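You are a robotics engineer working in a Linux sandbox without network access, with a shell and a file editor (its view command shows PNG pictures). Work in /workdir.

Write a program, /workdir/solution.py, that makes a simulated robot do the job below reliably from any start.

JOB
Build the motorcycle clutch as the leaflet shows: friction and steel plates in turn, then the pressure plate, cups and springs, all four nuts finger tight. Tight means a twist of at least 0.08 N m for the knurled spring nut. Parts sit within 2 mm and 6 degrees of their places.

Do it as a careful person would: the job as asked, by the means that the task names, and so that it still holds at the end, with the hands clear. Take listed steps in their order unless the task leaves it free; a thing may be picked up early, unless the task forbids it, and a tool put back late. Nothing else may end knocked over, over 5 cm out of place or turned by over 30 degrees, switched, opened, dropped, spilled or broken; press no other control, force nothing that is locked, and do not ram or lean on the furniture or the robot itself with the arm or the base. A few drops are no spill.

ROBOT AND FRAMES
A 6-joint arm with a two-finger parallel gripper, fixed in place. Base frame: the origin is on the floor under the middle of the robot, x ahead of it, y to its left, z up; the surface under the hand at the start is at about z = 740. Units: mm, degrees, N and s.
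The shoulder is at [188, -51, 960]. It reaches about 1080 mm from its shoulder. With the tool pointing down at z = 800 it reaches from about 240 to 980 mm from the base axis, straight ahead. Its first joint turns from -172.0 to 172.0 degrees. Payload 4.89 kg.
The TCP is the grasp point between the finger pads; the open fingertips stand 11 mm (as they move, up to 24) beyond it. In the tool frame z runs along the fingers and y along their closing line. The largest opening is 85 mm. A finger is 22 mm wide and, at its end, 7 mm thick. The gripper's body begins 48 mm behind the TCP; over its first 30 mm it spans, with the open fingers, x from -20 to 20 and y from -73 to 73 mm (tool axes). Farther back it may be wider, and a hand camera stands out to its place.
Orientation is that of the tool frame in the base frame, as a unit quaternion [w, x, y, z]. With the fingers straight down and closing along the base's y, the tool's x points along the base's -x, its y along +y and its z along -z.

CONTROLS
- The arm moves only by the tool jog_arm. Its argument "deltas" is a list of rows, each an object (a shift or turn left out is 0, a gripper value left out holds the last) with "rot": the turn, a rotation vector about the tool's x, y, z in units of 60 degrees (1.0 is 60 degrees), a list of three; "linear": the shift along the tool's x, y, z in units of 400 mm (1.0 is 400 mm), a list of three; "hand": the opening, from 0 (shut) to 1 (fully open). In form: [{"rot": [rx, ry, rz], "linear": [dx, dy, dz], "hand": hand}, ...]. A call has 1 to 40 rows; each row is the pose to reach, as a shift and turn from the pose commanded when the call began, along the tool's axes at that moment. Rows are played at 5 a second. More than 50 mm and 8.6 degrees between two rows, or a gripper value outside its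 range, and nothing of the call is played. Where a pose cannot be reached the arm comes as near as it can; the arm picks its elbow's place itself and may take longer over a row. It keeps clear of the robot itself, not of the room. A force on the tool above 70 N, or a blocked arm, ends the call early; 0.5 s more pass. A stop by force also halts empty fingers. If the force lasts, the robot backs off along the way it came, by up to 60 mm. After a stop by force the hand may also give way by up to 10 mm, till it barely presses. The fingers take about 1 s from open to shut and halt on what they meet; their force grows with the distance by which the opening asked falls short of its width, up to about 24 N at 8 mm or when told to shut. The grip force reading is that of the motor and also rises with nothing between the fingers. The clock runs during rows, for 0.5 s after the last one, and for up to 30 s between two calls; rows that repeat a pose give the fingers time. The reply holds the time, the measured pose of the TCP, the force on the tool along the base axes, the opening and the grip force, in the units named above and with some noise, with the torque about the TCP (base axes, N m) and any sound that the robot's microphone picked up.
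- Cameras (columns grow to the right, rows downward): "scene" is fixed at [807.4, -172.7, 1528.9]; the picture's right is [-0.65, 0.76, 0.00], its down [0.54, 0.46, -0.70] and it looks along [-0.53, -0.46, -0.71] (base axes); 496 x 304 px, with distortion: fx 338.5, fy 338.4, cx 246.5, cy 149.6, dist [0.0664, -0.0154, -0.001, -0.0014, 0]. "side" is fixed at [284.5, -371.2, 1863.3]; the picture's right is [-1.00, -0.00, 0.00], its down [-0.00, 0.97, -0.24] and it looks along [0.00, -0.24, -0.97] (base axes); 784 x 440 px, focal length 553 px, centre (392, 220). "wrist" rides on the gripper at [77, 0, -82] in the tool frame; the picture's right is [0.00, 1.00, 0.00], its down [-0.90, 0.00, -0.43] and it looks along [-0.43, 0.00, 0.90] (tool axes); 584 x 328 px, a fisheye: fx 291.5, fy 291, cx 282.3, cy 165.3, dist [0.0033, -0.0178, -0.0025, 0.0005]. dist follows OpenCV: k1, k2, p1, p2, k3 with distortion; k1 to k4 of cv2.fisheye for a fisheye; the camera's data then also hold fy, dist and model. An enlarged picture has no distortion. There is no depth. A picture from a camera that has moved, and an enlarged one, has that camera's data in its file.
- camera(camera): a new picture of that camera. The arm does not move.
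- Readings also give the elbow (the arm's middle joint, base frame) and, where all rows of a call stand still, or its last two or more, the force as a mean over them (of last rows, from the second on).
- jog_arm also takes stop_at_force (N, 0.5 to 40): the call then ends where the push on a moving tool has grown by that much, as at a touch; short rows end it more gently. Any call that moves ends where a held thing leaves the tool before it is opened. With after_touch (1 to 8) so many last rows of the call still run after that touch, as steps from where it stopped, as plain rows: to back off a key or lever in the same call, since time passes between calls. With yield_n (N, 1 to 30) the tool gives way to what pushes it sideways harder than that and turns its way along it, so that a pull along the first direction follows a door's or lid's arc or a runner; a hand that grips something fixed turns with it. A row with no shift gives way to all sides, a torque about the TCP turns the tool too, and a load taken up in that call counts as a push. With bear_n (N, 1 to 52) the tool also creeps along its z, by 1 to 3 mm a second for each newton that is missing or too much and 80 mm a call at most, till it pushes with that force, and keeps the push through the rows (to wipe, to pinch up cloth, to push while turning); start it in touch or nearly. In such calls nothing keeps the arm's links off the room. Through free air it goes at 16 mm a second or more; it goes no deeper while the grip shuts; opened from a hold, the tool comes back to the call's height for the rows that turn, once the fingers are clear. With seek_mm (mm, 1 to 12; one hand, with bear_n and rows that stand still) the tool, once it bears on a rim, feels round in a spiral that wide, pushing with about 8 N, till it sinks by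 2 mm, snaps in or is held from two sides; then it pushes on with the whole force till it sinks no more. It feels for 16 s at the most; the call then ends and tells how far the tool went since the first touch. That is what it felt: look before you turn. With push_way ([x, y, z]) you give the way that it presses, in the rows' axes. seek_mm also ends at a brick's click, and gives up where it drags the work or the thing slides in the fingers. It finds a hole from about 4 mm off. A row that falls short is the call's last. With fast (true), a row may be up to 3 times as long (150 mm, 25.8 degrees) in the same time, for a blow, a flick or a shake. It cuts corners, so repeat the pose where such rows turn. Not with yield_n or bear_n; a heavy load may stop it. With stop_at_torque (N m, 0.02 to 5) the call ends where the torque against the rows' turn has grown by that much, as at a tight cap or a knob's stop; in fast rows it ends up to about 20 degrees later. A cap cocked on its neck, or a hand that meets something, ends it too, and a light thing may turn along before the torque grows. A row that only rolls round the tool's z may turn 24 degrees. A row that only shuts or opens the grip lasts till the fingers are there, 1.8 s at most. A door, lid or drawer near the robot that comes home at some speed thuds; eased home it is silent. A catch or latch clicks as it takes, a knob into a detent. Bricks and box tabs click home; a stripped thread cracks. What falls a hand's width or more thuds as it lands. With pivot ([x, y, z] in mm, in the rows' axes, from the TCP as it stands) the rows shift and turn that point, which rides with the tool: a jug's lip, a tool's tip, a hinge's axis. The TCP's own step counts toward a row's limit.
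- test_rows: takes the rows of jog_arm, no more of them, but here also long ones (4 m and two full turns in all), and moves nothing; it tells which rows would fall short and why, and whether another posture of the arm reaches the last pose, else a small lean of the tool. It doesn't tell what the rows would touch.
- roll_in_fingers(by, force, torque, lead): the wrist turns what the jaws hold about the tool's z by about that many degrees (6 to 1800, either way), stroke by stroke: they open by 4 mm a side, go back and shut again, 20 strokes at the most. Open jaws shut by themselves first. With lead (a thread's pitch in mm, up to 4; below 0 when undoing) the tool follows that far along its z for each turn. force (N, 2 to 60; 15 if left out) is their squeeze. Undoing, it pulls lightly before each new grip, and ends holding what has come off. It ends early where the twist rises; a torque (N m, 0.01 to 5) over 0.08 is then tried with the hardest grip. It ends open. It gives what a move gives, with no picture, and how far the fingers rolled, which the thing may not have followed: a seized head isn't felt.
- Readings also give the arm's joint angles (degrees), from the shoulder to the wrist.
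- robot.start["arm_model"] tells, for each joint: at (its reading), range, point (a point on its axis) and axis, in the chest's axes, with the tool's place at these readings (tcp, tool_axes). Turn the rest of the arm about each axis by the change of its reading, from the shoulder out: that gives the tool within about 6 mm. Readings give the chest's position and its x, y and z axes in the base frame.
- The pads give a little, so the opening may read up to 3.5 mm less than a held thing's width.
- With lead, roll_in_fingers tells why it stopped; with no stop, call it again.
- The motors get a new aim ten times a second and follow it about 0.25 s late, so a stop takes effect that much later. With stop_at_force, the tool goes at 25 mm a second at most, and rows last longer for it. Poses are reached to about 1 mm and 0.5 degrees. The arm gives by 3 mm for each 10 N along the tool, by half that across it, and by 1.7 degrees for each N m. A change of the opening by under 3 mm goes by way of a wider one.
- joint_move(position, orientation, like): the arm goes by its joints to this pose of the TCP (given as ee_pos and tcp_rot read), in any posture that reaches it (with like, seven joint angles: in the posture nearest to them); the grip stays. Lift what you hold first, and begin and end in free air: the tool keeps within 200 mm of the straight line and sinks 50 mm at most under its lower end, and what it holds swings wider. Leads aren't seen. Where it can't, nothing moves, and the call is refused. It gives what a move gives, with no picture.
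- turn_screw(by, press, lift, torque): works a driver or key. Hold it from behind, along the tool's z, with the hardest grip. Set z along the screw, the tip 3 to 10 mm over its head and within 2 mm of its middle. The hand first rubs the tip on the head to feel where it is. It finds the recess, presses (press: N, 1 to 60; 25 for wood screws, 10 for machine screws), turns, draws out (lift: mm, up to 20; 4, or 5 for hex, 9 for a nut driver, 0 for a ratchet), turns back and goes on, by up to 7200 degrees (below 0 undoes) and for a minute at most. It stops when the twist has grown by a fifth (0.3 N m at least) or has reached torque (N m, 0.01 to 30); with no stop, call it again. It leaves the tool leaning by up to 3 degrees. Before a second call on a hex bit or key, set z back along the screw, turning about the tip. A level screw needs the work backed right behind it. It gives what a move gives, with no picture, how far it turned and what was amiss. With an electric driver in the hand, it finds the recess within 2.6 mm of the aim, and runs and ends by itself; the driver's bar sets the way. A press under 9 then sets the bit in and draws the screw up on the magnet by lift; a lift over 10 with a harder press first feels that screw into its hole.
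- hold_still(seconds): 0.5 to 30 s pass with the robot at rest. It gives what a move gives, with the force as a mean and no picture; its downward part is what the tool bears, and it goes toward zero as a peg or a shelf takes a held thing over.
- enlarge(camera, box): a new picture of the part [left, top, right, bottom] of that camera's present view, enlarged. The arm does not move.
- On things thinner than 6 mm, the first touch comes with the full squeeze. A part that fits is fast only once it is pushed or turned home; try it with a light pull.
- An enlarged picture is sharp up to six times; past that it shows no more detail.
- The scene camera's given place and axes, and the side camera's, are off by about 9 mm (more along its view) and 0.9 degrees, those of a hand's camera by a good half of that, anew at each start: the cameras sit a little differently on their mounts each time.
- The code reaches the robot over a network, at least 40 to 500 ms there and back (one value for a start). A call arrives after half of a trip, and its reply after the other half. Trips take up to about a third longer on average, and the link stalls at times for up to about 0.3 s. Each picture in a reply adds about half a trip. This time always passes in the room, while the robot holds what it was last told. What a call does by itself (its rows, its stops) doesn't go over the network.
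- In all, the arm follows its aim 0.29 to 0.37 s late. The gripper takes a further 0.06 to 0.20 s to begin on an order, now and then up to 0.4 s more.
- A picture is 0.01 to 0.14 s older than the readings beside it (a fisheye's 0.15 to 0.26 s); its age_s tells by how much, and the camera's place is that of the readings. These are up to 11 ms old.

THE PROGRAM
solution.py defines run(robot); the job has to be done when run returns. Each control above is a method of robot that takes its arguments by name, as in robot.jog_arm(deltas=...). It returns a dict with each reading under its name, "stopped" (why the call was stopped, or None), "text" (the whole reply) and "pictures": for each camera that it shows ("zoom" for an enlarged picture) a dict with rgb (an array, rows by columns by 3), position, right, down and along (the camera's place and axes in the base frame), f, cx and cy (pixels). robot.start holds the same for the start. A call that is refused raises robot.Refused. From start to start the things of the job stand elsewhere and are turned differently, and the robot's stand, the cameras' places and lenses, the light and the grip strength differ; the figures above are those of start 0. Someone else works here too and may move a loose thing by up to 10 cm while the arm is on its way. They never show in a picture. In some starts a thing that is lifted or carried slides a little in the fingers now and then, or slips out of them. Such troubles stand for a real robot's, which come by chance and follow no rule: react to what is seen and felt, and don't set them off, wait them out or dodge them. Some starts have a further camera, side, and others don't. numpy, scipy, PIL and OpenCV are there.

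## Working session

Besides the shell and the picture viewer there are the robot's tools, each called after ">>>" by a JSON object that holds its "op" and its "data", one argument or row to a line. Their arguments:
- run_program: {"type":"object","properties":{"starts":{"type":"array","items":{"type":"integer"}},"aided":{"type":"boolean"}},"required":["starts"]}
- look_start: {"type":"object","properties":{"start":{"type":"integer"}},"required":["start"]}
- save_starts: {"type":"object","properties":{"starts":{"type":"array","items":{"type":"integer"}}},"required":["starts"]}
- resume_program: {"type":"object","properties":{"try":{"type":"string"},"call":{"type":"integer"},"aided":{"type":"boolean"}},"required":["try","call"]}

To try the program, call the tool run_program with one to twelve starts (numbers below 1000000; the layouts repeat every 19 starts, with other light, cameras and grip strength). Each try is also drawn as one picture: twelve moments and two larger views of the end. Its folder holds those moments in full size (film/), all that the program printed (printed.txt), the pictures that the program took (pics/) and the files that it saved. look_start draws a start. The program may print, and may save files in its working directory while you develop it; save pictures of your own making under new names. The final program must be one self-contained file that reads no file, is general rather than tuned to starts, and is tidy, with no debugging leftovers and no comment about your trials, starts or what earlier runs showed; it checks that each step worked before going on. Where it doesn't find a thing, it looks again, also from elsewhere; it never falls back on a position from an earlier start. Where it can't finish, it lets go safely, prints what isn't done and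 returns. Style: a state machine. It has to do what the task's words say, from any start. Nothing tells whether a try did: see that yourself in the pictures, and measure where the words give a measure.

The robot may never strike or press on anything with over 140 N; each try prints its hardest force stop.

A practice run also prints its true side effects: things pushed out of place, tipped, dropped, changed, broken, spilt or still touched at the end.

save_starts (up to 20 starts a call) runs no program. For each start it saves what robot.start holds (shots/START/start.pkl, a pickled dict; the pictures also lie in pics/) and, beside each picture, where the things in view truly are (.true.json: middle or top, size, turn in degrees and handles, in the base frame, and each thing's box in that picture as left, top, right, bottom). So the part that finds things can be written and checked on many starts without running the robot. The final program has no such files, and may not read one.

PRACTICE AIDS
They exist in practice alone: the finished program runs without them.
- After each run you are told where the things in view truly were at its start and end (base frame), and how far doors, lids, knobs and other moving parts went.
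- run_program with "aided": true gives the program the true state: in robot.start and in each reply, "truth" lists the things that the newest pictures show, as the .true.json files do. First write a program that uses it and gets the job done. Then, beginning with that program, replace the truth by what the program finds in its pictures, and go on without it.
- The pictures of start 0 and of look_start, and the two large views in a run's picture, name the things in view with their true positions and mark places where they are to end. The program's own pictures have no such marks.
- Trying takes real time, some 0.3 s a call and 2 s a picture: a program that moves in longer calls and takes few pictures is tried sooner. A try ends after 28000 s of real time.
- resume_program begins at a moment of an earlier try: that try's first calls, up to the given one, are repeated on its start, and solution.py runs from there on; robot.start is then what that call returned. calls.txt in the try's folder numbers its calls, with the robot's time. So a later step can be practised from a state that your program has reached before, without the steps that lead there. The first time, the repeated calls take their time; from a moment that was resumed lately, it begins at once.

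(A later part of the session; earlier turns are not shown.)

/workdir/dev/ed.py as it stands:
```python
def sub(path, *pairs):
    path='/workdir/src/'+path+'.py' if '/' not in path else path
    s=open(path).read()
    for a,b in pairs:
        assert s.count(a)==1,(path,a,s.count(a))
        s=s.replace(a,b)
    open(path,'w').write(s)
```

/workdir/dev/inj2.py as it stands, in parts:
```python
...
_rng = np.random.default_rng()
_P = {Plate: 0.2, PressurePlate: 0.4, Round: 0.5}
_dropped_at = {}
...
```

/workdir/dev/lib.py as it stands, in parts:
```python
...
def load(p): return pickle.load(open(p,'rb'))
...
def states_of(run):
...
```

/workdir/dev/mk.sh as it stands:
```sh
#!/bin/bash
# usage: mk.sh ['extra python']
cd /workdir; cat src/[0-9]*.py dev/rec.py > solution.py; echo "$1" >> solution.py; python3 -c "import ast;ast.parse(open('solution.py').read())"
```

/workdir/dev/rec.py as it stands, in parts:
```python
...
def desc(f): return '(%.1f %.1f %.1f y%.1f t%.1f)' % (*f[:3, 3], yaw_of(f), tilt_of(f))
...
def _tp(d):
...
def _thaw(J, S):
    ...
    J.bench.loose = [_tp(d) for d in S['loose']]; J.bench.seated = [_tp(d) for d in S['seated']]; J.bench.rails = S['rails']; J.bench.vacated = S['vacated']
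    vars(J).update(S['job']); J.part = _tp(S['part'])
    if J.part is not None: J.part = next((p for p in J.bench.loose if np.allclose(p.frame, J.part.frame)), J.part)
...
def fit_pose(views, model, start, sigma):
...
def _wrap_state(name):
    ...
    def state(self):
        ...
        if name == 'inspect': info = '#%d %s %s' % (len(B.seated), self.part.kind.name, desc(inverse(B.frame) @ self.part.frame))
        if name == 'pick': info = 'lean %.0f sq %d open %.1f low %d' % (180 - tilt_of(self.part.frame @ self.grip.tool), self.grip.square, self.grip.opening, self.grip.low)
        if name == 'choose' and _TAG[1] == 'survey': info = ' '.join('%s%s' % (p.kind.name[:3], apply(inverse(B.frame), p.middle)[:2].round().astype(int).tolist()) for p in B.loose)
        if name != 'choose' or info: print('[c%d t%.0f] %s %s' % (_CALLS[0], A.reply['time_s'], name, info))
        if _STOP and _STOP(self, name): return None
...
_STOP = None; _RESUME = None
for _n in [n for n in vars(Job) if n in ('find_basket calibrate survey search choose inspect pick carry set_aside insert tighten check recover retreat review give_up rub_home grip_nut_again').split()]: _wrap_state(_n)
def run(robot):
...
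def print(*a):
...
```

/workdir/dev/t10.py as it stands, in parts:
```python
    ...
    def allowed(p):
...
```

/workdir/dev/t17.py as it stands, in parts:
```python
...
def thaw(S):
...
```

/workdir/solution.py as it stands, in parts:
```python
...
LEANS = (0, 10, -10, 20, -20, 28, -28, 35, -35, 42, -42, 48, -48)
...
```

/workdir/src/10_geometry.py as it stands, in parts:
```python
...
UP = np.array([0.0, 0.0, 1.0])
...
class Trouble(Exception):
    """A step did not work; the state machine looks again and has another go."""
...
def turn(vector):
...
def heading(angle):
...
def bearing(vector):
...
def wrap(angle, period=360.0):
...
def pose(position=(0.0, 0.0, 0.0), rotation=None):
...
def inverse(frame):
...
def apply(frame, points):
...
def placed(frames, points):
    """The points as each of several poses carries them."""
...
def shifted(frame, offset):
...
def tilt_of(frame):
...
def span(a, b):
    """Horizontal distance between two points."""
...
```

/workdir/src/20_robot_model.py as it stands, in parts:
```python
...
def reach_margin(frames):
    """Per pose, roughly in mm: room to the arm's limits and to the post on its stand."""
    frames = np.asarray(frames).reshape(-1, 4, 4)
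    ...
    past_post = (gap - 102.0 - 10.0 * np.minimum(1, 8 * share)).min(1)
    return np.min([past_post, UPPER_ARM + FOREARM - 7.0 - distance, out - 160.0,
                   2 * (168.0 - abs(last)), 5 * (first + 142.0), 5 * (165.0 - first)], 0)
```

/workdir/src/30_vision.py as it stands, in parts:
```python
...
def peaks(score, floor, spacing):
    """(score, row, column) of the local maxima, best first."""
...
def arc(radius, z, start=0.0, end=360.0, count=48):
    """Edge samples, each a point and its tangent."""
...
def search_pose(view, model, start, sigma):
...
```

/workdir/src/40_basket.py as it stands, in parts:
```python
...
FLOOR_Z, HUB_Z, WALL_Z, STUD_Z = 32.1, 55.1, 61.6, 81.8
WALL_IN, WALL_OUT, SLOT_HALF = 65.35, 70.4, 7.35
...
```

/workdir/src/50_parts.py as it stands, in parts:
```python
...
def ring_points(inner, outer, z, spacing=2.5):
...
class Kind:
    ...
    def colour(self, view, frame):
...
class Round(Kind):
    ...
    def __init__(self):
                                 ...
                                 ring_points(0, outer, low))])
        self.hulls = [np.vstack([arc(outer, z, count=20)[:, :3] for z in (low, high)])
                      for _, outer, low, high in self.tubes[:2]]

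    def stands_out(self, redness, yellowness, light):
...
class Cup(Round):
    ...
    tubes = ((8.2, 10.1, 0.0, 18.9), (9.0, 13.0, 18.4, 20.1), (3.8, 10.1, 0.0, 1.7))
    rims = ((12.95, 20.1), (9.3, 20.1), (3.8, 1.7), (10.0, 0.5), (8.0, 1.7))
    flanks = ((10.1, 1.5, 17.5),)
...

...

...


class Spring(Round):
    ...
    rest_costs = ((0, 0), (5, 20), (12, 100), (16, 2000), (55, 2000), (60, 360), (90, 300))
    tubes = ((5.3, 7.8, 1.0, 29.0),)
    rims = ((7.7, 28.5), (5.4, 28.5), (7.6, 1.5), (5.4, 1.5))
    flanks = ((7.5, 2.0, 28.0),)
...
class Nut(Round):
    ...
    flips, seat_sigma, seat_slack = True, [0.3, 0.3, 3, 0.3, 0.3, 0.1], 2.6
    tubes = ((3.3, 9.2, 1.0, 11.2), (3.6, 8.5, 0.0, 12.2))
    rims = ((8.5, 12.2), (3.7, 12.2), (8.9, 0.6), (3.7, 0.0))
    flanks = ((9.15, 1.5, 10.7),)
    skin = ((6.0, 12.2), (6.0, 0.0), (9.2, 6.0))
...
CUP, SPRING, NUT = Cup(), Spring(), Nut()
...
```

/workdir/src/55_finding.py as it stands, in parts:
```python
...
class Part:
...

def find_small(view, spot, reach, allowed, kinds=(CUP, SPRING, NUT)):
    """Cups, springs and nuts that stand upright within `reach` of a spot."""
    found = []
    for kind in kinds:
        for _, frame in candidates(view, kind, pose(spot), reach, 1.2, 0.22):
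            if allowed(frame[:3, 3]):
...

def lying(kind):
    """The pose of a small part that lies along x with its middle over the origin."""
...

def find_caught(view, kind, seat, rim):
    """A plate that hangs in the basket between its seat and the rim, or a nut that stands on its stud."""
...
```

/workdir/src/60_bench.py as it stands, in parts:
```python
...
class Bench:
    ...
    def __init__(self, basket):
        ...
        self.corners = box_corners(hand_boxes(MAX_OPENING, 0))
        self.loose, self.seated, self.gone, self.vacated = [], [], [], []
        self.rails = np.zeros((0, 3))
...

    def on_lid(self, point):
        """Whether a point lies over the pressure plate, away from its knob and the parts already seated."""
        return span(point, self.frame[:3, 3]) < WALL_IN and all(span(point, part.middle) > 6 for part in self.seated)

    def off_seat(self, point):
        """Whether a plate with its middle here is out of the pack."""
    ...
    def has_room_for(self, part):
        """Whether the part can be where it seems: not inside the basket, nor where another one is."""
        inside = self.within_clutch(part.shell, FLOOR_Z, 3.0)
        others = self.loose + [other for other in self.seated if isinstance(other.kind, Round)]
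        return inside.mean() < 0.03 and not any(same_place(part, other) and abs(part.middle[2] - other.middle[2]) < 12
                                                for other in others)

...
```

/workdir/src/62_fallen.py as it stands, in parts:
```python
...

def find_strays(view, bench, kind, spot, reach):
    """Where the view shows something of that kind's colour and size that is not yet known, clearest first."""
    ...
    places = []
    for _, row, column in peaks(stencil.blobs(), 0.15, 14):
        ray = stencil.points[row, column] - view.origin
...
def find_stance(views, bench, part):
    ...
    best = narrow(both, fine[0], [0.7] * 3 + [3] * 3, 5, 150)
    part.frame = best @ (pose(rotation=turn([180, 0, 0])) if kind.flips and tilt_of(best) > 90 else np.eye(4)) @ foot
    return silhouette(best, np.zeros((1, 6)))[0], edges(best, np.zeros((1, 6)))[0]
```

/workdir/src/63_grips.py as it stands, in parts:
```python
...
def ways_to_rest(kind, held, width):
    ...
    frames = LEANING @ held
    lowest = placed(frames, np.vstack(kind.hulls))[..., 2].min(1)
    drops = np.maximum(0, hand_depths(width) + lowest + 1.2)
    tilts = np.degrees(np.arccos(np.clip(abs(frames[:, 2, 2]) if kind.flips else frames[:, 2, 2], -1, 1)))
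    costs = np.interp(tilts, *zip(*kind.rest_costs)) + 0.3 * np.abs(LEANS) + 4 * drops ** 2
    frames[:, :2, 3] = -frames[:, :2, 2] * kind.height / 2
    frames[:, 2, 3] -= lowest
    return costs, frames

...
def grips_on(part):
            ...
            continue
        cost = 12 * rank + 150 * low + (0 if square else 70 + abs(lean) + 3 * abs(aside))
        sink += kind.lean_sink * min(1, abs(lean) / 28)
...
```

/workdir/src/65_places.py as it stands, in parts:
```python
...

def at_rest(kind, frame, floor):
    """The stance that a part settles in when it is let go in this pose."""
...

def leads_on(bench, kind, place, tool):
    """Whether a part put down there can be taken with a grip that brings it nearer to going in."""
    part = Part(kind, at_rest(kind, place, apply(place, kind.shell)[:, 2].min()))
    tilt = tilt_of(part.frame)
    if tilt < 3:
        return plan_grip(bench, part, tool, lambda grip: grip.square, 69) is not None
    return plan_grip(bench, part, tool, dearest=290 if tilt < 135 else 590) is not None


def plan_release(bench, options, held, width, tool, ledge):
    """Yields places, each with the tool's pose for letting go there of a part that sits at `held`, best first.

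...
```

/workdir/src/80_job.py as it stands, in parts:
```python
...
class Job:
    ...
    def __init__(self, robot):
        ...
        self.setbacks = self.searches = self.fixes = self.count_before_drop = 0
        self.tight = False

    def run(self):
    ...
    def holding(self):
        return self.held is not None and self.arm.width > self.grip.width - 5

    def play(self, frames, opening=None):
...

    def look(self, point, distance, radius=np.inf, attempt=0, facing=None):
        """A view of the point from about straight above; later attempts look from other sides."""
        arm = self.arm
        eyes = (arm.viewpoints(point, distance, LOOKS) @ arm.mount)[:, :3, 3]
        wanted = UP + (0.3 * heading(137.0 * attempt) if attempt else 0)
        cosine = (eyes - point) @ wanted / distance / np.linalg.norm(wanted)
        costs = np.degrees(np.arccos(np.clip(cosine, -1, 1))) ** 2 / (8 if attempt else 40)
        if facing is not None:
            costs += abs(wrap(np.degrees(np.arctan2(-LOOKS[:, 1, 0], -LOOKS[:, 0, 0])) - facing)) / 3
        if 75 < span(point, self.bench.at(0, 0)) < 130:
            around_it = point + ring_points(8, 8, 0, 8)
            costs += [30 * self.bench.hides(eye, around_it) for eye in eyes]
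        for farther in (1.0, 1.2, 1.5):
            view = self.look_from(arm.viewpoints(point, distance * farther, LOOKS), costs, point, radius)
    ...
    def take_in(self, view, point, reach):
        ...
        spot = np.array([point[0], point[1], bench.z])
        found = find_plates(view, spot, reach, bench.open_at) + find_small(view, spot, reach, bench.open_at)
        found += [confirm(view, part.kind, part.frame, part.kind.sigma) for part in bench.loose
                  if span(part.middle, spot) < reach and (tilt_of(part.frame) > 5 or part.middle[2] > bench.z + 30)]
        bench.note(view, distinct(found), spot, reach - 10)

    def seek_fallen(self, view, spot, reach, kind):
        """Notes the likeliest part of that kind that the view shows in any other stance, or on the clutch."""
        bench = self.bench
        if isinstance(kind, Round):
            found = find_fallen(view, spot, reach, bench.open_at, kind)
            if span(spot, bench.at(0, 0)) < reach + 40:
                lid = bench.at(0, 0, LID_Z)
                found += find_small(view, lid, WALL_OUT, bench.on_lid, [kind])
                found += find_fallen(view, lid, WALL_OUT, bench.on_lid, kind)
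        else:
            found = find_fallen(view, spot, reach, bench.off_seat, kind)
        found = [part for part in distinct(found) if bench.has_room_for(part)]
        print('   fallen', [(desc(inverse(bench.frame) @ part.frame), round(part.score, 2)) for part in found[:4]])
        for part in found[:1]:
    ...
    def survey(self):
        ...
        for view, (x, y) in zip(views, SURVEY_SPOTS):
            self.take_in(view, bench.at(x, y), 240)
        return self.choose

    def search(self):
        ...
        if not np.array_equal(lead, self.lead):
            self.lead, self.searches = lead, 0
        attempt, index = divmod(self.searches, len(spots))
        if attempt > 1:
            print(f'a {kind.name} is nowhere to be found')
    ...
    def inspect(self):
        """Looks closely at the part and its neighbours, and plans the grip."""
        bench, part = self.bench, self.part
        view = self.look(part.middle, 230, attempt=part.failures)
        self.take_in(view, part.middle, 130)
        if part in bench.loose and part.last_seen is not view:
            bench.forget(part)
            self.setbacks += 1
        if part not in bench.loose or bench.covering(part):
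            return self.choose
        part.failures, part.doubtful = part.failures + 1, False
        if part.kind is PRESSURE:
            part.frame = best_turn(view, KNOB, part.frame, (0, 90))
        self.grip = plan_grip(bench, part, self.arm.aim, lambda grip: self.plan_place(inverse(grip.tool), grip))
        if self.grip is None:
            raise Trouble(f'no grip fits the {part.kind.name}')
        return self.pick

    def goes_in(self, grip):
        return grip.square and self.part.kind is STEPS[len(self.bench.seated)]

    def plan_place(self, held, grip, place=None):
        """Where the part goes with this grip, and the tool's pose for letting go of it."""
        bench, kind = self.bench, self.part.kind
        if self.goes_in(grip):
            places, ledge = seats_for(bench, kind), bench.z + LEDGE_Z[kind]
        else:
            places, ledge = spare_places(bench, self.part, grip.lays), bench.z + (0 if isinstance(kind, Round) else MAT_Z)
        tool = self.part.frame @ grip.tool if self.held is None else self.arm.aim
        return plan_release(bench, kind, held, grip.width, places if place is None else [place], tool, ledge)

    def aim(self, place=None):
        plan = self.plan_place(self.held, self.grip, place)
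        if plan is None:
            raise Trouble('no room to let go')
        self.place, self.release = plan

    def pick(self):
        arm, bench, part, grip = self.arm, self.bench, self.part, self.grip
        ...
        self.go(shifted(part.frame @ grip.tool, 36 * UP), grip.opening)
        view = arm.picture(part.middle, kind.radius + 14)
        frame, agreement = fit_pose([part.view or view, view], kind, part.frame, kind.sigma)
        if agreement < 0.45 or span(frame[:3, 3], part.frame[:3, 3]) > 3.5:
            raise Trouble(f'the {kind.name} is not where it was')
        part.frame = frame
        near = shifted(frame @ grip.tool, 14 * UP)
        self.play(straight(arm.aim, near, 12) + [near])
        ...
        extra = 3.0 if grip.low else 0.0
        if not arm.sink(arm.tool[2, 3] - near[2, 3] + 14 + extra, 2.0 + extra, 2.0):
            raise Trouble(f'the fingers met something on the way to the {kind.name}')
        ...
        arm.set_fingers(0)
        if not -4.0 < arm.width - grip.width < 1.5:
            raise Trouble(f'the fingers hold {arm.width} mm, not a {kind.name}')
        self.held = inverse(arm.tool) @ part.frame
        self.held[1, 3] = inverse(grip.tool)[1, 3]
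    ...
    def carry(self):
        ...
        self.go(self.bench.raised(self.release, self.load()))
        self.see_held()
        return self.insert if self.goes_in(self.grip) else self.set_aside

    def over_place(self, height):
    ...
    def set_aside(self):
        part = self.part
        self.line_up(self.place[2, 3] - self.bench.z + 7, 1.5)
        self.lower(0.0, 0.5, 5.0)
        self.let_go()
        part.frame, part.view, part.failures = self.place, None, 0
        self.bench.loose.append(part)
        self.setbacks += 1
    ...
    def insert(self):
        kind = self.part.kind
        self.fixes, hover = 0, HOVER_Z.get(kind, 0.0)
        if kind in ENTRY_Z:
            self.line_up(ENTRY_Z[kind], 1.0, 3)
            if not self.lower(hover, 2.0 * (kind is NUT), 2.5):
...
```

```bash
cd /workdir/dev; python3 - <<'EOF'
from ed import sub
sub('50_parts',('''        self.hulls = [np.vstack([arc(outer, z, count=20)[:, :3] for z in (low, high)])
                      for _, outer, low, high in self.tubes[:2]]
''','''        self.hulls = [np.vstack([arc(radius, z, count=20)[:, :3] for z in (low, high)]) for radius, low, high in self.bulk]
'''),
('''    rims = ((12.95, 20.1),''','''    bulk = ((10.1, 0.0, 18.9), (13.0, 18.4, 20.1))
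    rims = ((12.95, 20.1),'''),
('''    tubes = ((5.3, 7.8, 1.0, 29.0),)
''','''    tubes, bulk = ((5.3, 7.8, 1.0, 29.0),), ((7.8, 0.2, 29.8),)
'''),
('''(3.6, 8.5, 0.0, 12.2))
''','''(3.6, 8.5, 0.0, 12.2))
    bulk = ((9.2, 1.0, 11.2), (8.5, 0.0, 12.2))
'''))
s=open('../src/55_finding.py').read()
i=s.index('def lying(kind)'); j=s.index('def find_caught')
s=s[:i]+'''def find_fallen_plates(view, spot, reach, allowed, kind):
    """Plates of one kind at any height and slant that a fall may leave them in."""
    tilts = [np.zeros(3)] + [tilt * heading(yaw) for tilt, count in ((17, 8), (32, 12))
                             for yaw in np.arange(count) * 360 / count]
    stances = [pose(spot + height * UP, turn(tilt)) for tilt in tilts for height in (12, 28, 44, 58, 72)
               if height > 55 * np.sin(np.radians(np.linalg.norm(tilt)))]
    model, sigma = DISC if kind is PRESSURE else RING, [3, 3, 7, 7, 7, 2]
    seen = [entry for stance in stances for entry in candidates(view, model, stance, reach, 2.5, 0.13)]
    found = []
    for _, frame in sorted(seen, key=lambda entry: -entry[0])[:150]:
        if len(found) < 25 and allowed(frame[:3, 3]) and kind.colour(view, frame) > 0.3:
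            frame = search_pose(view, model, frame, sigma) @ pose(-kind.outline[0, 2] * UP)
            found.append(confirm(view, kind, best_turn(view, kind, frame, np.arange(0, kind.period, 2.5)), sigma))
    return distinct(found)


'''+s[j:]
s=s.replace('''def find_small(view, spot, reach, allowed, kinds=(CUP, SPRING, NUT)):''','''def find_small(view, spot, reach, allowed):''').replace('''    for kind in kinds:
        for _, frame in candidates(view, kind, pose(spot), reach, 1.2, 0.22):''','''    for kind in (CUP, SPRING, NUT):
        for _, frame in candidates(view, kind, pose(spot), reach, 1.2, 0.22):''')
open('../src/55_finding.py','w').write(s)
sub('60_bench',('''    def on_lid(self, point):
        """Whether a point lies over the pressure plate, away from its knob and the parts already seated."""
        return span(point, self.frame[:3, 3]) < WALL_IN and all(span(point, part.middle) > 6 for part in self.seated)

''',''),
('''        others = self.loose + [other for other in self.seated if isinstance(other.kind, Round)]
''',''),
('''                                                for other in others)''','''                                                for other in self.loose)'''),
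('''"""Whether the part can be where it seems''','''"""Whether a plate can be where it seems'''),
('self.loose, self.seated, self.gone, self.vacated = [], [], [], []','self.loose, self.seated, self.gone, self.vacated, self.barren = [], [], [], [], []'),
('''    def off_seat(self, point):''','''    def untried(self, point):
        """Whether no close look at this point has been in vain."""
        return all(np.linalg.norm(point - other) > 10 for other in self.barren)

    def off_seat(self, point):'''))
sub('63_grips',('''    frames[:, 2, 3] -= lowest
''','''    frames[:, 2, 3] += drops - lowest
'''))
s=open('../src/65_places.py').read()
i=s.index('def at_rest'); j=s.index('def plan_release')
s=s[:i]+'''def leads_on(bench, kind, place, tool):
    """Whether a part put down there can be taken with a grip that brings it nearer to going in."""
    if isinstance(kind, Round):
        place = grounded(kind, nearest_stance(kind, place), lowest(kind, place))
    tilt = tilt_of(place)
    if tilt < 3:
        return plan_grip(bench, Part(kind, place), tool, lambda grip: grip.square, 69) is not None
    return plan_grip(bench, Part(kind, place), tool, dearest=290 if tilt < 135 else 590) is not None


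'''+s[j:]
open('../src/65_places.py','w').write(s)
sub('63_grips',('''    lowest = placed(frames, np.vstack(kind.hulls))[..., 2].min(1)
    drops = np.maximum(0, hand_depths(width) + lowest + 1.2)''','''    bottoms = placed(frames, np.vstack(kind.hulls))[..., 2].min(1)
    drops = np.maximum(0, hand_depths(width) + bottoms + 1.2)'''),('drops - lowest','drops - bottoms'))
sub('62_fallen',('''def find_strays(''','''def lowest(kind, frame):
    return apply(frame, np.vstack(kind.hulls))[:, 2].min()


def grounded(kind, frame, floor):
    return shifted(frame, (floor - lowest(kind, frame)) * UP)


def nearest_stance(kind, frame):
    """The nearest pose, about the same middle, in which a small part rests on a level: standing or lying."""
    tilt = min((0.0, 82.0 if kind is CUP else 90.0, 180.0), key=lambda stance: abs(stance - tilt_of(frame)))
    rotation = turn((0.0 if kind.flips and tilt == 180 else tilt) * heading(bearing(frame[:3, 2]) + 90))
    return pose(apply(frame, kind.height / 2 * UP), rotation) @ upright_at(kind, np.zeros(3))


def find_strays('''),
('''    for _, row, column in peaks(stencil.blobs(), 0.15, 14):''','''    for _, row, column in peaks(cv2.GaussianBlur(stencil.blobs(), (0, 0), 4), 0.12, 12):'''),
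('''    part.frame = best @ (pose(rotation=turn([180, 0, 0])) if kind.flips and tilt_of(best) > 90 else np.eye(4)) @ foot
''','''    part.frame = best @ pose(rotation=turn([180 * (kind.flips and tilt_of(best) > 90), 0, 0])) @ foot
    print('   stance', kind.name, desc(inverse(bench.frame) @ part.frame), 'low %.1f' % (lowest(kind, part.frame) - bench.z))
    stance = nearest_stance(kind, part.frame)
    if abs(tilt_of(stance) - tilt_of(part.frame)) < 7:
        part.frame = stance
    if lowest(kind, part.frame) < bench.z + 1.7:
        part.frame = grounded(kind, part.frame, bench.z)
'''))
sub('80_job',
('''        self.tight = False
''','''        self.tight, self.surveyed, self.strays = False, False, []
'''),
('''    def look(self, point, distance, radius=np.inf, attempt=0, facing=None):
        """A view of the point from about straight above; later attempts look from other sides."""
        arm = self.arm
        eyes = (arm.viewpoints(point, distance, LOOKS) @ arm.mount)[:, :3, 3]
        wanted = UP + (0.3 * heading(137.0 * attempt) if attempt else 0)
        cosine = (eyes - point) @ wanted / distance / np.linalg.norm(wanted)
        costs = np.degrees(np.arccos(np.clip(cosine, -1, 1))) ** 2 / (8 if attempt else 40)
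        if facing is not None:
            costs += abs(wrap(np.degrees(np.arctan2(-LOOKS[:, 1, 0], -LOOKS[:, 0, 0])) - facing)) / 3
        if 75 < span(point, self.bench.at(0, 0)) < 130:
            around_it = point + ring_points(8, 8, 0, 8)
            costs += [30 * self.bench.hides(eye, around_it) for eye in eyes]
''','''    def look(self, point, distance, radius=np.inf, attempt=0, facing=None, slant=0.3):
        """A view of the point from about straight above; later attempts look from other sides."""
        arm = self.arm
        eyes = (arm.viewpoints(point, distance, LOOKS) @ arm.mount)[:, :3, 3]
        wanted = UP + (slant * heading(137.0 * attempt) if attempt else 0)
        cosine = (eyes - point) @ wanted / distance / np.linalg.norm(wanted)
        costs = np.degrees(np.arccos(np.clip(cosine, -1, 1))) ** 2
        if span(point, self.bench.at(0, 0)) > 75 and span(point, self.bench.at(0, 0)) < 130:
            around_it = point + ring_points(8, 8, 0, 8)
            costs += [2000 * self.bench.hides(eye, around_it) for eye in eyes]
        costs /= 8 if attempt else 40
        if facing is not None:
            costs += abs(wrap(np.degrees(np.arctan2(-LOOKS[:, 1, 0], -LOOKS[:, 0, 0])) - facing)) / 3
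'''.replace("span(point, self.bench.at(0, 0)) > 75 and span(point, self.bench.at(0, 0)) < 130","75 < span(point, self.bench.at(0, 0)) < 130")),
('''        found = find_plates(view, spot, reach, bench.open_at) + find_small(view, spot, reach, bench.open_at)
        found += [confirm(view, part.kind, part.frame, part.kind.sigma) for part in bench.loose
                  if span(part.middle, spot) < reach and (tilt_of(part.frame) > 5 or part.middle[2] > bench.z + 30)]
''','''        found = [part for part in find_small(view, spot, reach, bench.open_at) if bench.untried(part.middle)]
        for part in found:
            part.doubtful = self.surveyed
        found += find_plates(view, spot, reach, bench.open_at)
        found += [confirm(view, part.kind, part.frame, part.kind.sigma) for part in bench.loose
                  if not isinstance(part.kind, Round) and span(part.middle, spot) < reach
                  and (tilt_of(part.frame) > 5 or part.middle[2] > bench.z + 30)]
'''),
('''        """Notes the likeliest part of that kind that the view shows in any other stance, or on the clutch."""
        bench = self.bench
        if isinstance(kind, Round):
            found = find_fallen(view, spot, reach, bench.open_at, kind)
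            if span(spot, bench.at(0, 0)) < reach + 40:
                lid = bench.at(0, 0, LID_Z)
                found += find_small(view, lid, WALL_OUT, bench.on_lid, [kind])
                found += find_fallen(view, lid, WALL_OUT, bench.on_lid, kind)
        else:
            found = find_fallen(view, spot, reach, bench.off_seat, kind)
        found = [part for part in distinct(found) if bench.has_room_for(part)]
''','''        """Notes where the view may show a part of that kind in any other stance, or on the clutch."""
        bench = self.bench
        if isinstance(kind, Round):
            self.strays = find_strays(view, bench, kind, spot, reach)[:4]
            if kind is STEPS[len(bench.seated)] and span(spot, bench.at(0, 0)) < 60:
                studs = [np.r_[seat[:2, 3], bench.z + STUD_Z] for seat in seats_for(bench, kind)]
                self.strays += sorted(studs, key=lambda stud: span(stud, spot))
            print('   strays', [apply(inverse(bench.frame), p).round() for p in self.strays])
            return
        found = [part for part in find_fallen_plates(view, spot, reach, bench.off_seat, kind) if bench.has_room_for(part)]
'''),
('''            self.take_in(view, bench.at(x, y), 240)
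''','''            self.take_in(view, bench.at(x, y), 240)
        self.surveyed = True
'''),
('''            self.lead, self.searches = lead, 0
        attempt, index = divmod(self.searches, len(spots))
''','''            self.lead, self.searches, self.strays = lead, 0, []
        self.strays = [place for place in self.strays if bench.untried(place)]
        if self.strays:
            self.part = Part(kind, upright_at(kind, self.strays.pop(0)))
            return self.examine
        attempt, index = divmod(self.searches, len(spots))
        if index == 0:
            bench.barren = []
'''),
('''        self.take_in(view, part.middle, 130)
        if part in bench.loose and part.last_seen is not view:
            bench.forget(part)
            self.setbacks += 1
        if part not in bench.loose or bench.covering(part):
            return self.choose
        part.failures, part.doubtful = part.failures + 1, False
        if part.kind is PRESSURE:
            part.frame = best_turn(view, KNOB, part.frame, (0, 90))
        self.grip = plan_grip(bench, part, self.arm.aim, lambda grip: self.plan_place(inverse(grip.tool), grip))
        if self.grip is None:
''','''        self.take_in(view, part.middle, 130)
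        if part in bench.loose and isinstance(part.kind, Round) and (part.failures or part.last_seen is not view):
            return self.examine
        if part in bench.loose and part.last_seen is not view:
            bench.forget(part)
            self.setbacks += 1
        if part not in bench.loose or bench.covering(part):
            return self.choose
        if part.kind is PRESSURE:
            part.frame = best_turn(view, KNOB, part.frame, (0, 90))
        return self.plan

    def examine(self):
        """Makes out from three sides whether a cup, spring or nut is there, and how it lies."""
        bench, part, point = self.bench, self.part, self.part.middle
        views = [self.look(point, 195, 55, 3 * part.failures + side, slant=0.55) for side in (1, 2, 3)]
        filled, outlined = find_stance(views, bench, part)
        print('   examined %.2f %.2f' % (filled, outlined))
        if filled < 0.25 or outlined < (0.0 if part.kind is SPRING else 0.4):
            bench.barren.append(point)
            if part in bench.loose:
                bench.forget(part)
                self.setbacks += 1
            return self.choose
        bench.loose = [other for other in bench.loose if not same_place(other, part)] + [part]
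        part.view, self.strays = views[-1], []
        return self.plan

    def plan(self):
        part = self.part
        part.failures, part.doubtful = part.failures + 1, False
        self.grip = plan_grip(self.bench, part, self.arm.aim, lambda grip: next(self.plans(inverse(grip.tool), grip), None))
        if self.grip is None:
'''),
('"""Looks closely at the part and its neighbours, and plans the grip."""','"""Looks closely at the part and its neighbours."""'),
('''    def plan_place(self, held, grip, place=None):
        """Where the part goes with this grip, and the tool's pose for letting go of it."""
        bench, kind = self.bench, self.part.kind
        if self.goes_in(grip):
            places, ledge = seats_for(bench, kind), bench.z + LEDGE_Z[kind]
        else:
            places, ledge = spare_places(bench, self.part, grip.lays), bench.z + (0 if isinstance(kind, Round) else MAT_Z)
        tool = self.part.frame @ grip.tool if self.held is None else self.arm.aim
        return plan_release(bench, kind, held, grip.width, places if place is None else [place], tool, ledge)

    def aim(self, place=None):
        plan = self.plan_place(self.held, self.grip, place)
''','''    def plans(self, held, grip, place=None):
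        """Where the part can go with this grip, each place with the tool's pose for letting go there."""
        bench, kind = self.bench, self.part.kind
        ledge = LEDGE_Z[kind] if self.goes_in(grip) else 0 if isinstance(kind, Round) else MAT_Z
        if place is not None or self.goes_in(grip):
            options = turns_of(kind, seats_for(bench, kind) if place is None else [place])
        else:
            options = resting_options(bench, self.part, held, grip.width)
        tool = self.part.frame @ grip.tool if self.held is None else self.arm.aim
        return plan_release(bench, options, held, grip.width, tool, bench.z + ledge)

    def aim(self, place=None):
        plans = self.plans(self.held, self.grip, place)
        settled = place is not None or self.goes_in(self.grip)
        plan = next(plans, None) if settled else first_that_leads_on(self.bench, self.part.kind, plans)
'''),
('''        view = arm.picture(part.middle, kind.radius + 14)
        frame, agreement = fit_pose([part.view or view, view], kind, part.frame, kind.sigma)
        if agreement < 0.45 or span(frame[:3, 3], part.frame[:3, 3]) > 3.5:
            raise Trouble(f'the {kind.name} is not where it was')
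        part.frame = frame
''','''        frame, rough = part.frame, isinstance(kind, Round) and not grip.square
        if not (rough and bench.is_fallen(part)):
            view = arm.picture(part.middle, kind.radius + 14)
            frame, agreement = fit_pose([part.view or view, view], kind, part.frame, kind.sigma)
            if agreement < 0.45 or span(frame[:3, 3], part.frame[:3, 3]) > 3.5:
                raise Trouble(f'the {kind.name} is not where it was')
            part.frame = frame
'''),
("14 + extra, 2.0 + extra, 2.0):","14 + extra, 2.0 + extra + rough, 2.0):"),
('''        if not -4.0 < arm.width - grip.width < 1.5:
            raise Trouble(f'the fingers hold {arm.width} mm, not a {kind.name}')
''','''        if abs(arm.width + 1.25 - grip.width) > (6.5 if rough else 2.75):
            raise Trouble(f'the fingers hold {arm.width} mm, not a {kind.name}')
        if rough:
            grip.width = max(grip.width, arm.width + 1.25)
'''),
('''        return self.held is not None and self.arm.width > self.grip.width - 5
''','''        return self.held is not None and self.arm.width > self.grip.width - (5 if self.grip.square else 9)
'''),
('''        self.see_held()
        return self.insert if self.goes_in(self.grip) else self.set_aside
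''','''        return self.insert if self.goes_in(self.grip) else self.set_aside
'''),
('''        part = self.part
        self.line_up(self.place[2, 3] - self.bench.z + 7, 1.5)
        self.lower(0.0, 0.5, 5.0)
        self.let_go()
        part.frame, part.view, part.failures = self.place, None, 0
''','''        """Puts the part down where it is out of the way and can be taken with a better grip."""
        part, small = self.part, isinstance(self.part.kind, Round)
        if small:
            self.play(straight(self.arm.aim, shifted(self.release, 7 * UP), 10) + [shifted(self.release, 7 * UP)])
        else:
            self.see_held()
            self.line_up(self.place[2, 3] - self.bench.z + 7, 1.5)
        self.lower(0.0, 0.8, 5.0)
        self.let_go()
        part.frame, part.view, part.failures, part.doubtful = self.place, None, 0, small
'''),
('''        self.fixes, hover = 0, HOVER_Z.get(kind, 0.0)
''','''        self.fixes, hover = 0, HOVER_Z.get(kind, 0.0)
        self.see_held()
'''))
s=open('rec.py').read()
s=s.replace("'find_basket calibrate survey search choose inspect pick","'find_basket calibrate survey search choose inspect examine plan pick")
s=s.replace("        if name == 'pick': info","        if name == 'examine': info = '%s %s' % (self.part.kind.name, apply(inverse(B.frame), self.part.middle).round())\n        if name == 'set_aside': info = 'lean %.0f to %s' % (180 - tilt_of(self.release), desc(inverse(B.frame) @ self.place))\n        if name == 'pick': info")
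s=s.replace("if name != 'choose' or info:","if name not in ('choose', 'plan') or info:")
s=s.replace("J.part = _tp(S['part'])","J.part = _tp(S['part']); J.surveyed = True")
open('rec.py','w').write(s)
EOF
cat > t32.py <<'EOF'
# offline planner test: random fallen parts among the real neighbours
from lib import *
from t17 import thaw
import time
class FakeArm: pass
rng=np.random.default_rng(int(sys.argv[1]))
for run in sys.argv[2:]:
    S=states_of(run)
    for trial in range(6):
        n=int(rng.integers(8,20)); c=[s for s in S if s['name']=='inspect' and len(s['S']['seated'])==n]
        if not c: continue
        s=c[0]; B=thaw(s['S']); kind=STEPS[n]; part=[p for p in B.loose if p.kind is kind][0]
        tilt=rng.choice({CUP:[0,82,82,180],SPRING:[90],NUT:[0]}[kind])
        while True:
            xy=rng.uniform([-100,-70],[100,230]); r=np.hypot(*xy); z=LID_Z if r<58 else 0
            if 58<r<75: continue
            f=grounded(kind,pose(B.at(*xy),turn(tilt*heading(rng.uniform(0,360))))@upright_at(kind,np.zeros(3)),B.z+z)
            part.frame=f; pts=B.obstacles(part.middle,50,part); pts=pts[pts[:,2]>B.z+z+0.5]
            if not B.within_clutch(part.shell,LID_Z-1).any() and (not len(pts) or cKDTree(pts).query(part.shell)[0].min()>1.8): break
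        J=Job.__new__(Job); J.bench=B; J.arm=FakeArm(); J.arm.aim=s['arm']['aim']; J.part=part; out='%s %s t%d %s:'%(run,kind.name,tilt,xy.round()); t0=time.time()
        for step in range(5):
            J.held=None; part.failures=0
            try: J.plan()
            except Trouble as e: out+=' NOGRIP'; break
            g=J.grip; F=part.frame@g.tool
            if J.goes_in(g): out+=' square'; break
            J.held=inverse(g.tool); J.arm.aim=F; B.loose.remove(part); J.aim()
            ld=J.load(); route=plan_route(B.raised(F,ld),B.raised(J.release,ld),lambda fr:B.room(fr,ld))
            sl=lambda F:np.degrees(np.arcsin(F[2,0]))
            out+=' [%+.0f w%.0f o%.0f -> %+.0f tilt %.0f at %s rows %s]'%(sl(F),g.width,g.opening-g.width,sl(J.release),tilt_of(J.place),apply(inverse(B.frame),J.place[:3,3]).round()[:2],len(route) if route else None)
            part.frame=grounded(kind,nearest_stance(kind,J.place),B.z+(MAT_Z if abs(apply(inverse(B.frame),J.place[:3,3])[0])>100 else 0)); B.loose.append(part); J.arm.aim=J.release
        print(out,'%.0fs'%(time.time()-t0),flush=True)
EOF
(timeout 550 python3 t32.py 1 018_start9 018_start10 > /tmp/a.txt 2>&1 &  timeout 550 python3 t32.py 2 018_start11 018_start12 > /tmp/b.txt 2>&1; wait; cat /tmp/a.txt /tmp/b.txt)
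```

```text
018_start9 spring t90 [ 90. -27.]: [+0 w30 o12 -> +0 tilt 90 at [ 25. 159.] rows 5] [-35 w16 o12 -> +55 tilt 180 at [275. 180.] rows 13] square 10s
018_start9 spring t90 [-94. 156.]: [-35 w16 o12 -> +55 tilt 0 at [-275.  180.] rows 16] square 1s
018_start9 nut t0 [50. 14.]: square 2s
018_start9 cup t0 [ 92. 147.]: square 0s
018_start9 nut t0 [ 55. 114.]: square 0s
018_start9 spring t90 [ 93. -25.]: [+0 w30 o12 -> +0 tilt 90 at [ 20. 130.] rows 5] [-35 w16 o12 -> +55 tilt 0 at [275. 180.] rows 13] square 6s
018_start10 cup t82 [ 35. 206.]: [-0 w26 o12 -> +55 tilt 27 at [-271.  102.] rows 11] square 1s
018_start10 nut t0 [ 77. 128.]: square 0s
018_start10 nut t0 [-79. 120.]: square 0s
018_start10 nut t0 [ 45. 126.]: square 0s
018_start10 nut t0 [ 26. 173.]: square 0s
018_start10 nut t0 [-51.   7.]: square 3s
018_start11 nut t0 [-40. 174.]: square 0s
018_start11 cup t82 [ 46. -14.]: [+0 w26 o12 -> +55 tilt 27 at [271.  22.] rows 12] square 1s
018_start11 spring t90 [-45. 127.]: [-35 w16 o12 -> +55 tilt 0 at [ 20. 185.] rows 16] square 1s
018_start11 cup t0 [-13. 131.]: square 0s
018_start11 cup t82 [ 93. 135.]: [-20 w26 o8 -> +55 tilt 7 at [274. 180.] rows 11] square 1s
018_start11 cup t0 [ 77. 134.]: [+0 w26 o12 -> +0 tilt 0 at [ 20. 205.] rows 3] square 9s
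018_start12 spring t90 [ 23. 179.]: [-40 w16 o5 -> +50 tilt 0 at [-40. 165.] rows 16] square 2s
018_start12 spring t90 [-92. 141.]: [-35 w16 o12 -> +55 tilt 0 at [-20. 165.] rows 14] square 1s
018_start12 cup t180 [ 18. 160.]: [-28 w20 o12 -> +55 tilt 97 at [-265.  100.] rows 13] [+0 w26 o12 -> +55 tilt 27 at [-271.   22.] rows 9] square 1s
018_start12 spring t90 [ -2. 116.]: [-35 w16 o12 -> +55 tilt 0 at [275. 180.] rows 14] square 1s
018_start12 cup t82 [ 50. 102.]: [-40 w26 o12 -> +40 tilt 2 at [-275.  100.] rows 13] square 1s
018_start12 nut t0 [  1. 219.]: square 0s
```

```bash
cd /workdir/dev; python3 - <<'EOF'
from ed import sub
sub('63_grips',("+ 0.3 * np.abs(LEANS) +","+ np.square(LEANS) / 60 +"),("70 + abs(lean) + 3 * abs(aside)","70 + abs(lean) / 3 + lean ** 2 / 60 + 3 * abs(aside)"))
sub('20_robot_model',("out - 160.0,\n","out - 160.0, up + 100.0,\n"),("room to the arm's limits and to the post on its stand","room to the arm's limits, to the post on its stand and under its wrist"))
s=open('inj2.py').read()
s=s.replace("_P = {Plate: 0.2, PressurePlate: 0.4, Round: 0.5}","_P = {Plate: 0.0, PressurePlate: 0.0, Round: 0.6}")
open('inj2.py','w').write(s)
EOF
timeout 550 python3 t32.py 3 018_start9 018_start12; ./mk.sh "$(cat inj2.py)"
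```

```text
018_start9 nut t0 [-53. 170.]: square 0s
018_start9 cup t0 [-68. 150.]: square 0s
018_start9 cup t82 [-43. 125.]: [-0 w26 o12 -> +55 tilt 27 at [-270.  100.] rows 9] square 1s
018_start9 spring t90 [-40. 153.]: [-28 w16 o12 -> +55 tilt 7 at [-273.  180.] rows 11] square 3s
018_start9 spring t90 [ 66. 127.]: [+45 w16 o12 -> -45 tilt 0 at [-275.  180.] rows 14] square 1s
018_start9 cup t0 [-14. 158.]: square 0s
018_start12 nut t0 [-80. 185.]: square 0s
018_start12 nut t0 [-71. 140.]: square 0s
018_start12 spring t90 [-20. 114.]: [+45 w16 o12 -> -45 tilt 180 at [-275.  100.] rows 13] square 1s
018_start12 nut t0 [ 49. 156.]: square 1s
018_start12 cup t180 [-59. 185.]: [+35 w20 o12 -> -40 tilt 105 at [268.  26.] rows 13] [-0 w26 o12 -> +55 tilt 27 at [271.  98.] rows 13] square 1s
018_start12 nut t0 [ 93. 117.]: square 0s
```

>>> {"op": "run_program", "data": {
  "starts": [1,2],
  "aided": true
}}

```text
start 1: the program ran to its end; ended at 3874 s after 1218 calls; force stops 0; side effects: none; picture: runs/021_start1/film.png
truly, at the start (base frame, mm): friction plate middle [445.0, -427.0, 755.0], turned 180.0 degrees; steel clutch plate middle [65.0, -427.0, 754.0], turned -177.0 degrees; friction plate middle [445.0, -597.0, 755.0], turned 176.0 degrees; steel clutch plate middle [65.0, -597.0, 754.0], turned 178.0 degrees; friction plate middle [605.0, -416.0, 755.0], turned -177.0 degrees; steel clutch plate middle [-105.0, -427.0, 754.0], turned -179.0 degrees; friction plate middle [615.0, -597.0, 755.0], turned 177.0 degrees; pressure plate middle [52.0, -455.0, 766.0], turned -131.0 degrees; spring cup middle [286.0, -465.0, 750.0], turned -97.0 degrees; clutch spring middle [340.0, -575.0, 755.0], turned -47.0 degrees; spring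 cup middle [248.0, -410.0, 750.0], turned 139.0 degrees; clutch spring middle [242.0, -357.0, 755.0], turned 8.0 degrees; spring cup middle [189.0, -681.0, 750.0], turned 105.0 degrees; clutch spring middle [292.0, -346.0, 755.0], turned -9.0 degrees; spring cup middle [306.0, -696.0, 750.0], turned 101.0 degrees; clutch spring middle [169.0, -475.0, 755.0], turned 85.0 degrees
truly, at the end (base frame, mm): friction plate middle [255.0, -590.0, 780.0], turned -180.0 degrees; steel clutch plate middle [255.0, -590.0, 784.0], turned 180.0 degrees; friction plate middle [256.0, -590.0, 774.0], turned -180.0 degrees; steel clutch plate middle [255.0, -590.0, 777.0], turned 180.0 degrees; friction plate middle [255.0, -590.0, 793.0], turned -180.0 degrees; steel clutch plate middle [255.0, -590.0, 790.0], turned -180.0 degrees; friction plate middle [255.0, -591.0, 787.0], turned 180.0 degrees; pressure plate middle [254.0, -590.0, 806.0], turned -90.0 degrees; spring cup middle [277.0, -568.0, 791.0], turned -97.0 degrees; clutch spring middle [277.0, -569.0, 798.0], turned -18.0 degrees; spring cup middle [276.0, -612.0, 791.0], turned -149.0 degrees; clutch spring middle [232.0, -567.0, 798.0], turned -138.0 degrees; spring cup middle [232.0, -612.0, 791.0], turned 110.0 degrees; clutch spring middle [275.0, -611.0, 798.0], turned 158.0 degrees; spring cup middle [232.0, -567.0, 791.0], turned 132.0 degrees; clutch spring middle [233.0, -612.0, 798.0], turned 98.0 degrees
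c428 DROP #9 cup at (-22.1 -21.9 99.0 y-0.0 t0.0)
c428 carry: slipped (forced)
c558 DROP #12 spring at (64.2 125.8 88.7 y4.4 t0.4)
c558 carry: slipped (forced)
c674 DROP #14 spring at (-17.7 90.2 103.3 y-32.2 t2.3)
c674 carry: slipped (forced)
c751 DROP #15 spring at (37.2 144.8 102.7 y-5.7 t1.7)
c751 carry: slipped (forced)
c821 DROP #16 nut at (-0.0 185.0 57.0 y9.9 t0.3)
c821 carry: slipped (forced)
c873 check: the nut does not sit in its place
c966 DROP #19 nut at (-58.8 175.5 78.5 y28.7 t0.1)
c966 carry: slipped (forced)
c1047 check: the nut does not sit in its place
c1125 check: the nut does not sit in its place
c1176 check: the nut does not sit in its place
c1218 the clutch is built
c1218 END t3874 seated 20 cpu 412 wall 3563

start 2: the program ran to its end; ended at 2387 s after 861 calls; force stops 0; side effects: none; picture: runs/021_start2/film.png
truly, at the start (base frame, mm): friction plate middle [395.0, -577.0, 755.0], turned 180.0 degrees; steel clutch plate middle [15.0, -577.0, 754.0], turned -177.0 degrees; friction plate middle [395.0, -747.0, 755.0], turned 176.0 degrees; steel clutch plate middle [15.0, -747.0, 754.0], turned 178.0 degrees; friction plate middle [576.0, -560.0, 755.0], turned -169.0 degrees; steel clutch plate middle [-155.0, -576.0, 754.0], turned -180.0 degrees; friction plate middle [565.0, -747.0, 755.0], turned 177.0 degrees; pressure plate middle [-161.0, -670.0, 766.0], turned 140.0 degrees; spring cup middle [154.0, -631.0, 750.0], turned -98.0 degrees; clutch spring middle [126.0, -558.0, 755.0], turned -64.0 degrees; spring cup middle [197.0, -583.0, 750.0], turned 61.0 degrees; clutch spring middle [289.0, -686.0, 755.0], turned 66.0 degrees; spring cup middle [247.0, -556.0, 750.0], turned 164.0 degrees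; clutch spring middle [259.0, -606.0, 755.0], turned -119.0 degrees; spring cup middle [-67.0, -483.0, 750.0], turned -4.0 degrees; clutch spring middle [287.0, -476.0, 755.0], turned -113.0 degrees
truly, at the end (base frame, mm): friction plate middle [205.0, -740.0, 780.0], turned -180.0 degrees; steel clutch plate middle [205.0, -741.0, 784.0], turned 180.0 degrees; friction plate middle [205.0, -740.0, 774.0], turned 180.0 degrees; steel clutch plate middle [205.0, -741.0, 777.0], turned 180.0 degrees; friction plate middle [205.0, -740.0, 793.0], turned -180.0 degrees; steel clutch plate middle [205.0, -740.0, 790.0], turned -179.0 degrees; friction plate middle [204.0, -739.0, 787.0], turned 180.0 degrees; pressure plate middle [204.0, -741.0, 806.0], turned -180.0 degrees; spring cup middle [226.0, -719.0, 791.0], turned -110.0 degrees; clutch spring middle [226.0, -763.0, 798.0], turned 93.0 degrees; spring cup middle [183.0, -763.0, 791.0], turned 57.0 degrees; clutch spring middle [226.0, -719.0, 798.0], turned 72.0 degrees; spring cup middle [182.0, -719.0, 791.0], turned 112.0 degrees; clutch spring middle [183.0, -763.0, 798.0], turned -100.0 degrees; spring cup middle [226.0, -763.0, 791.0], turned 40.0 degrees; clutch spring middle [182.0, -720.0, 798.0], turned -121.0 degrees
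c364 DROP #9 cup at (-21.8 -21.8 97.4 y0.0 t0.0)
c364 carry: slipped (forced)
c552 DROP #13 spring at (-21.9 -22.5 96.9 y15.0 t0.0)
c552 carry: slipped (forced)
c567 DROP #14 spring at (-41.7 94.5 106.2 y-13.7 t2.3)
c567 carry: slipped (forced)
c732 DROP #18 nut at (-21.9 21.9 98.8 y0.0 t0.0)
c732 carry: slipped (forced)
c762 check: the nut does not sit in its place
c803 DROP #19 nut at (-257.8 101.9 51.3 y10.1 t0.1)
c803 carry: slipped (forced)
c861 the clutch is built
c861 END t2386 seated 20 cpu 204 wall 1784
```

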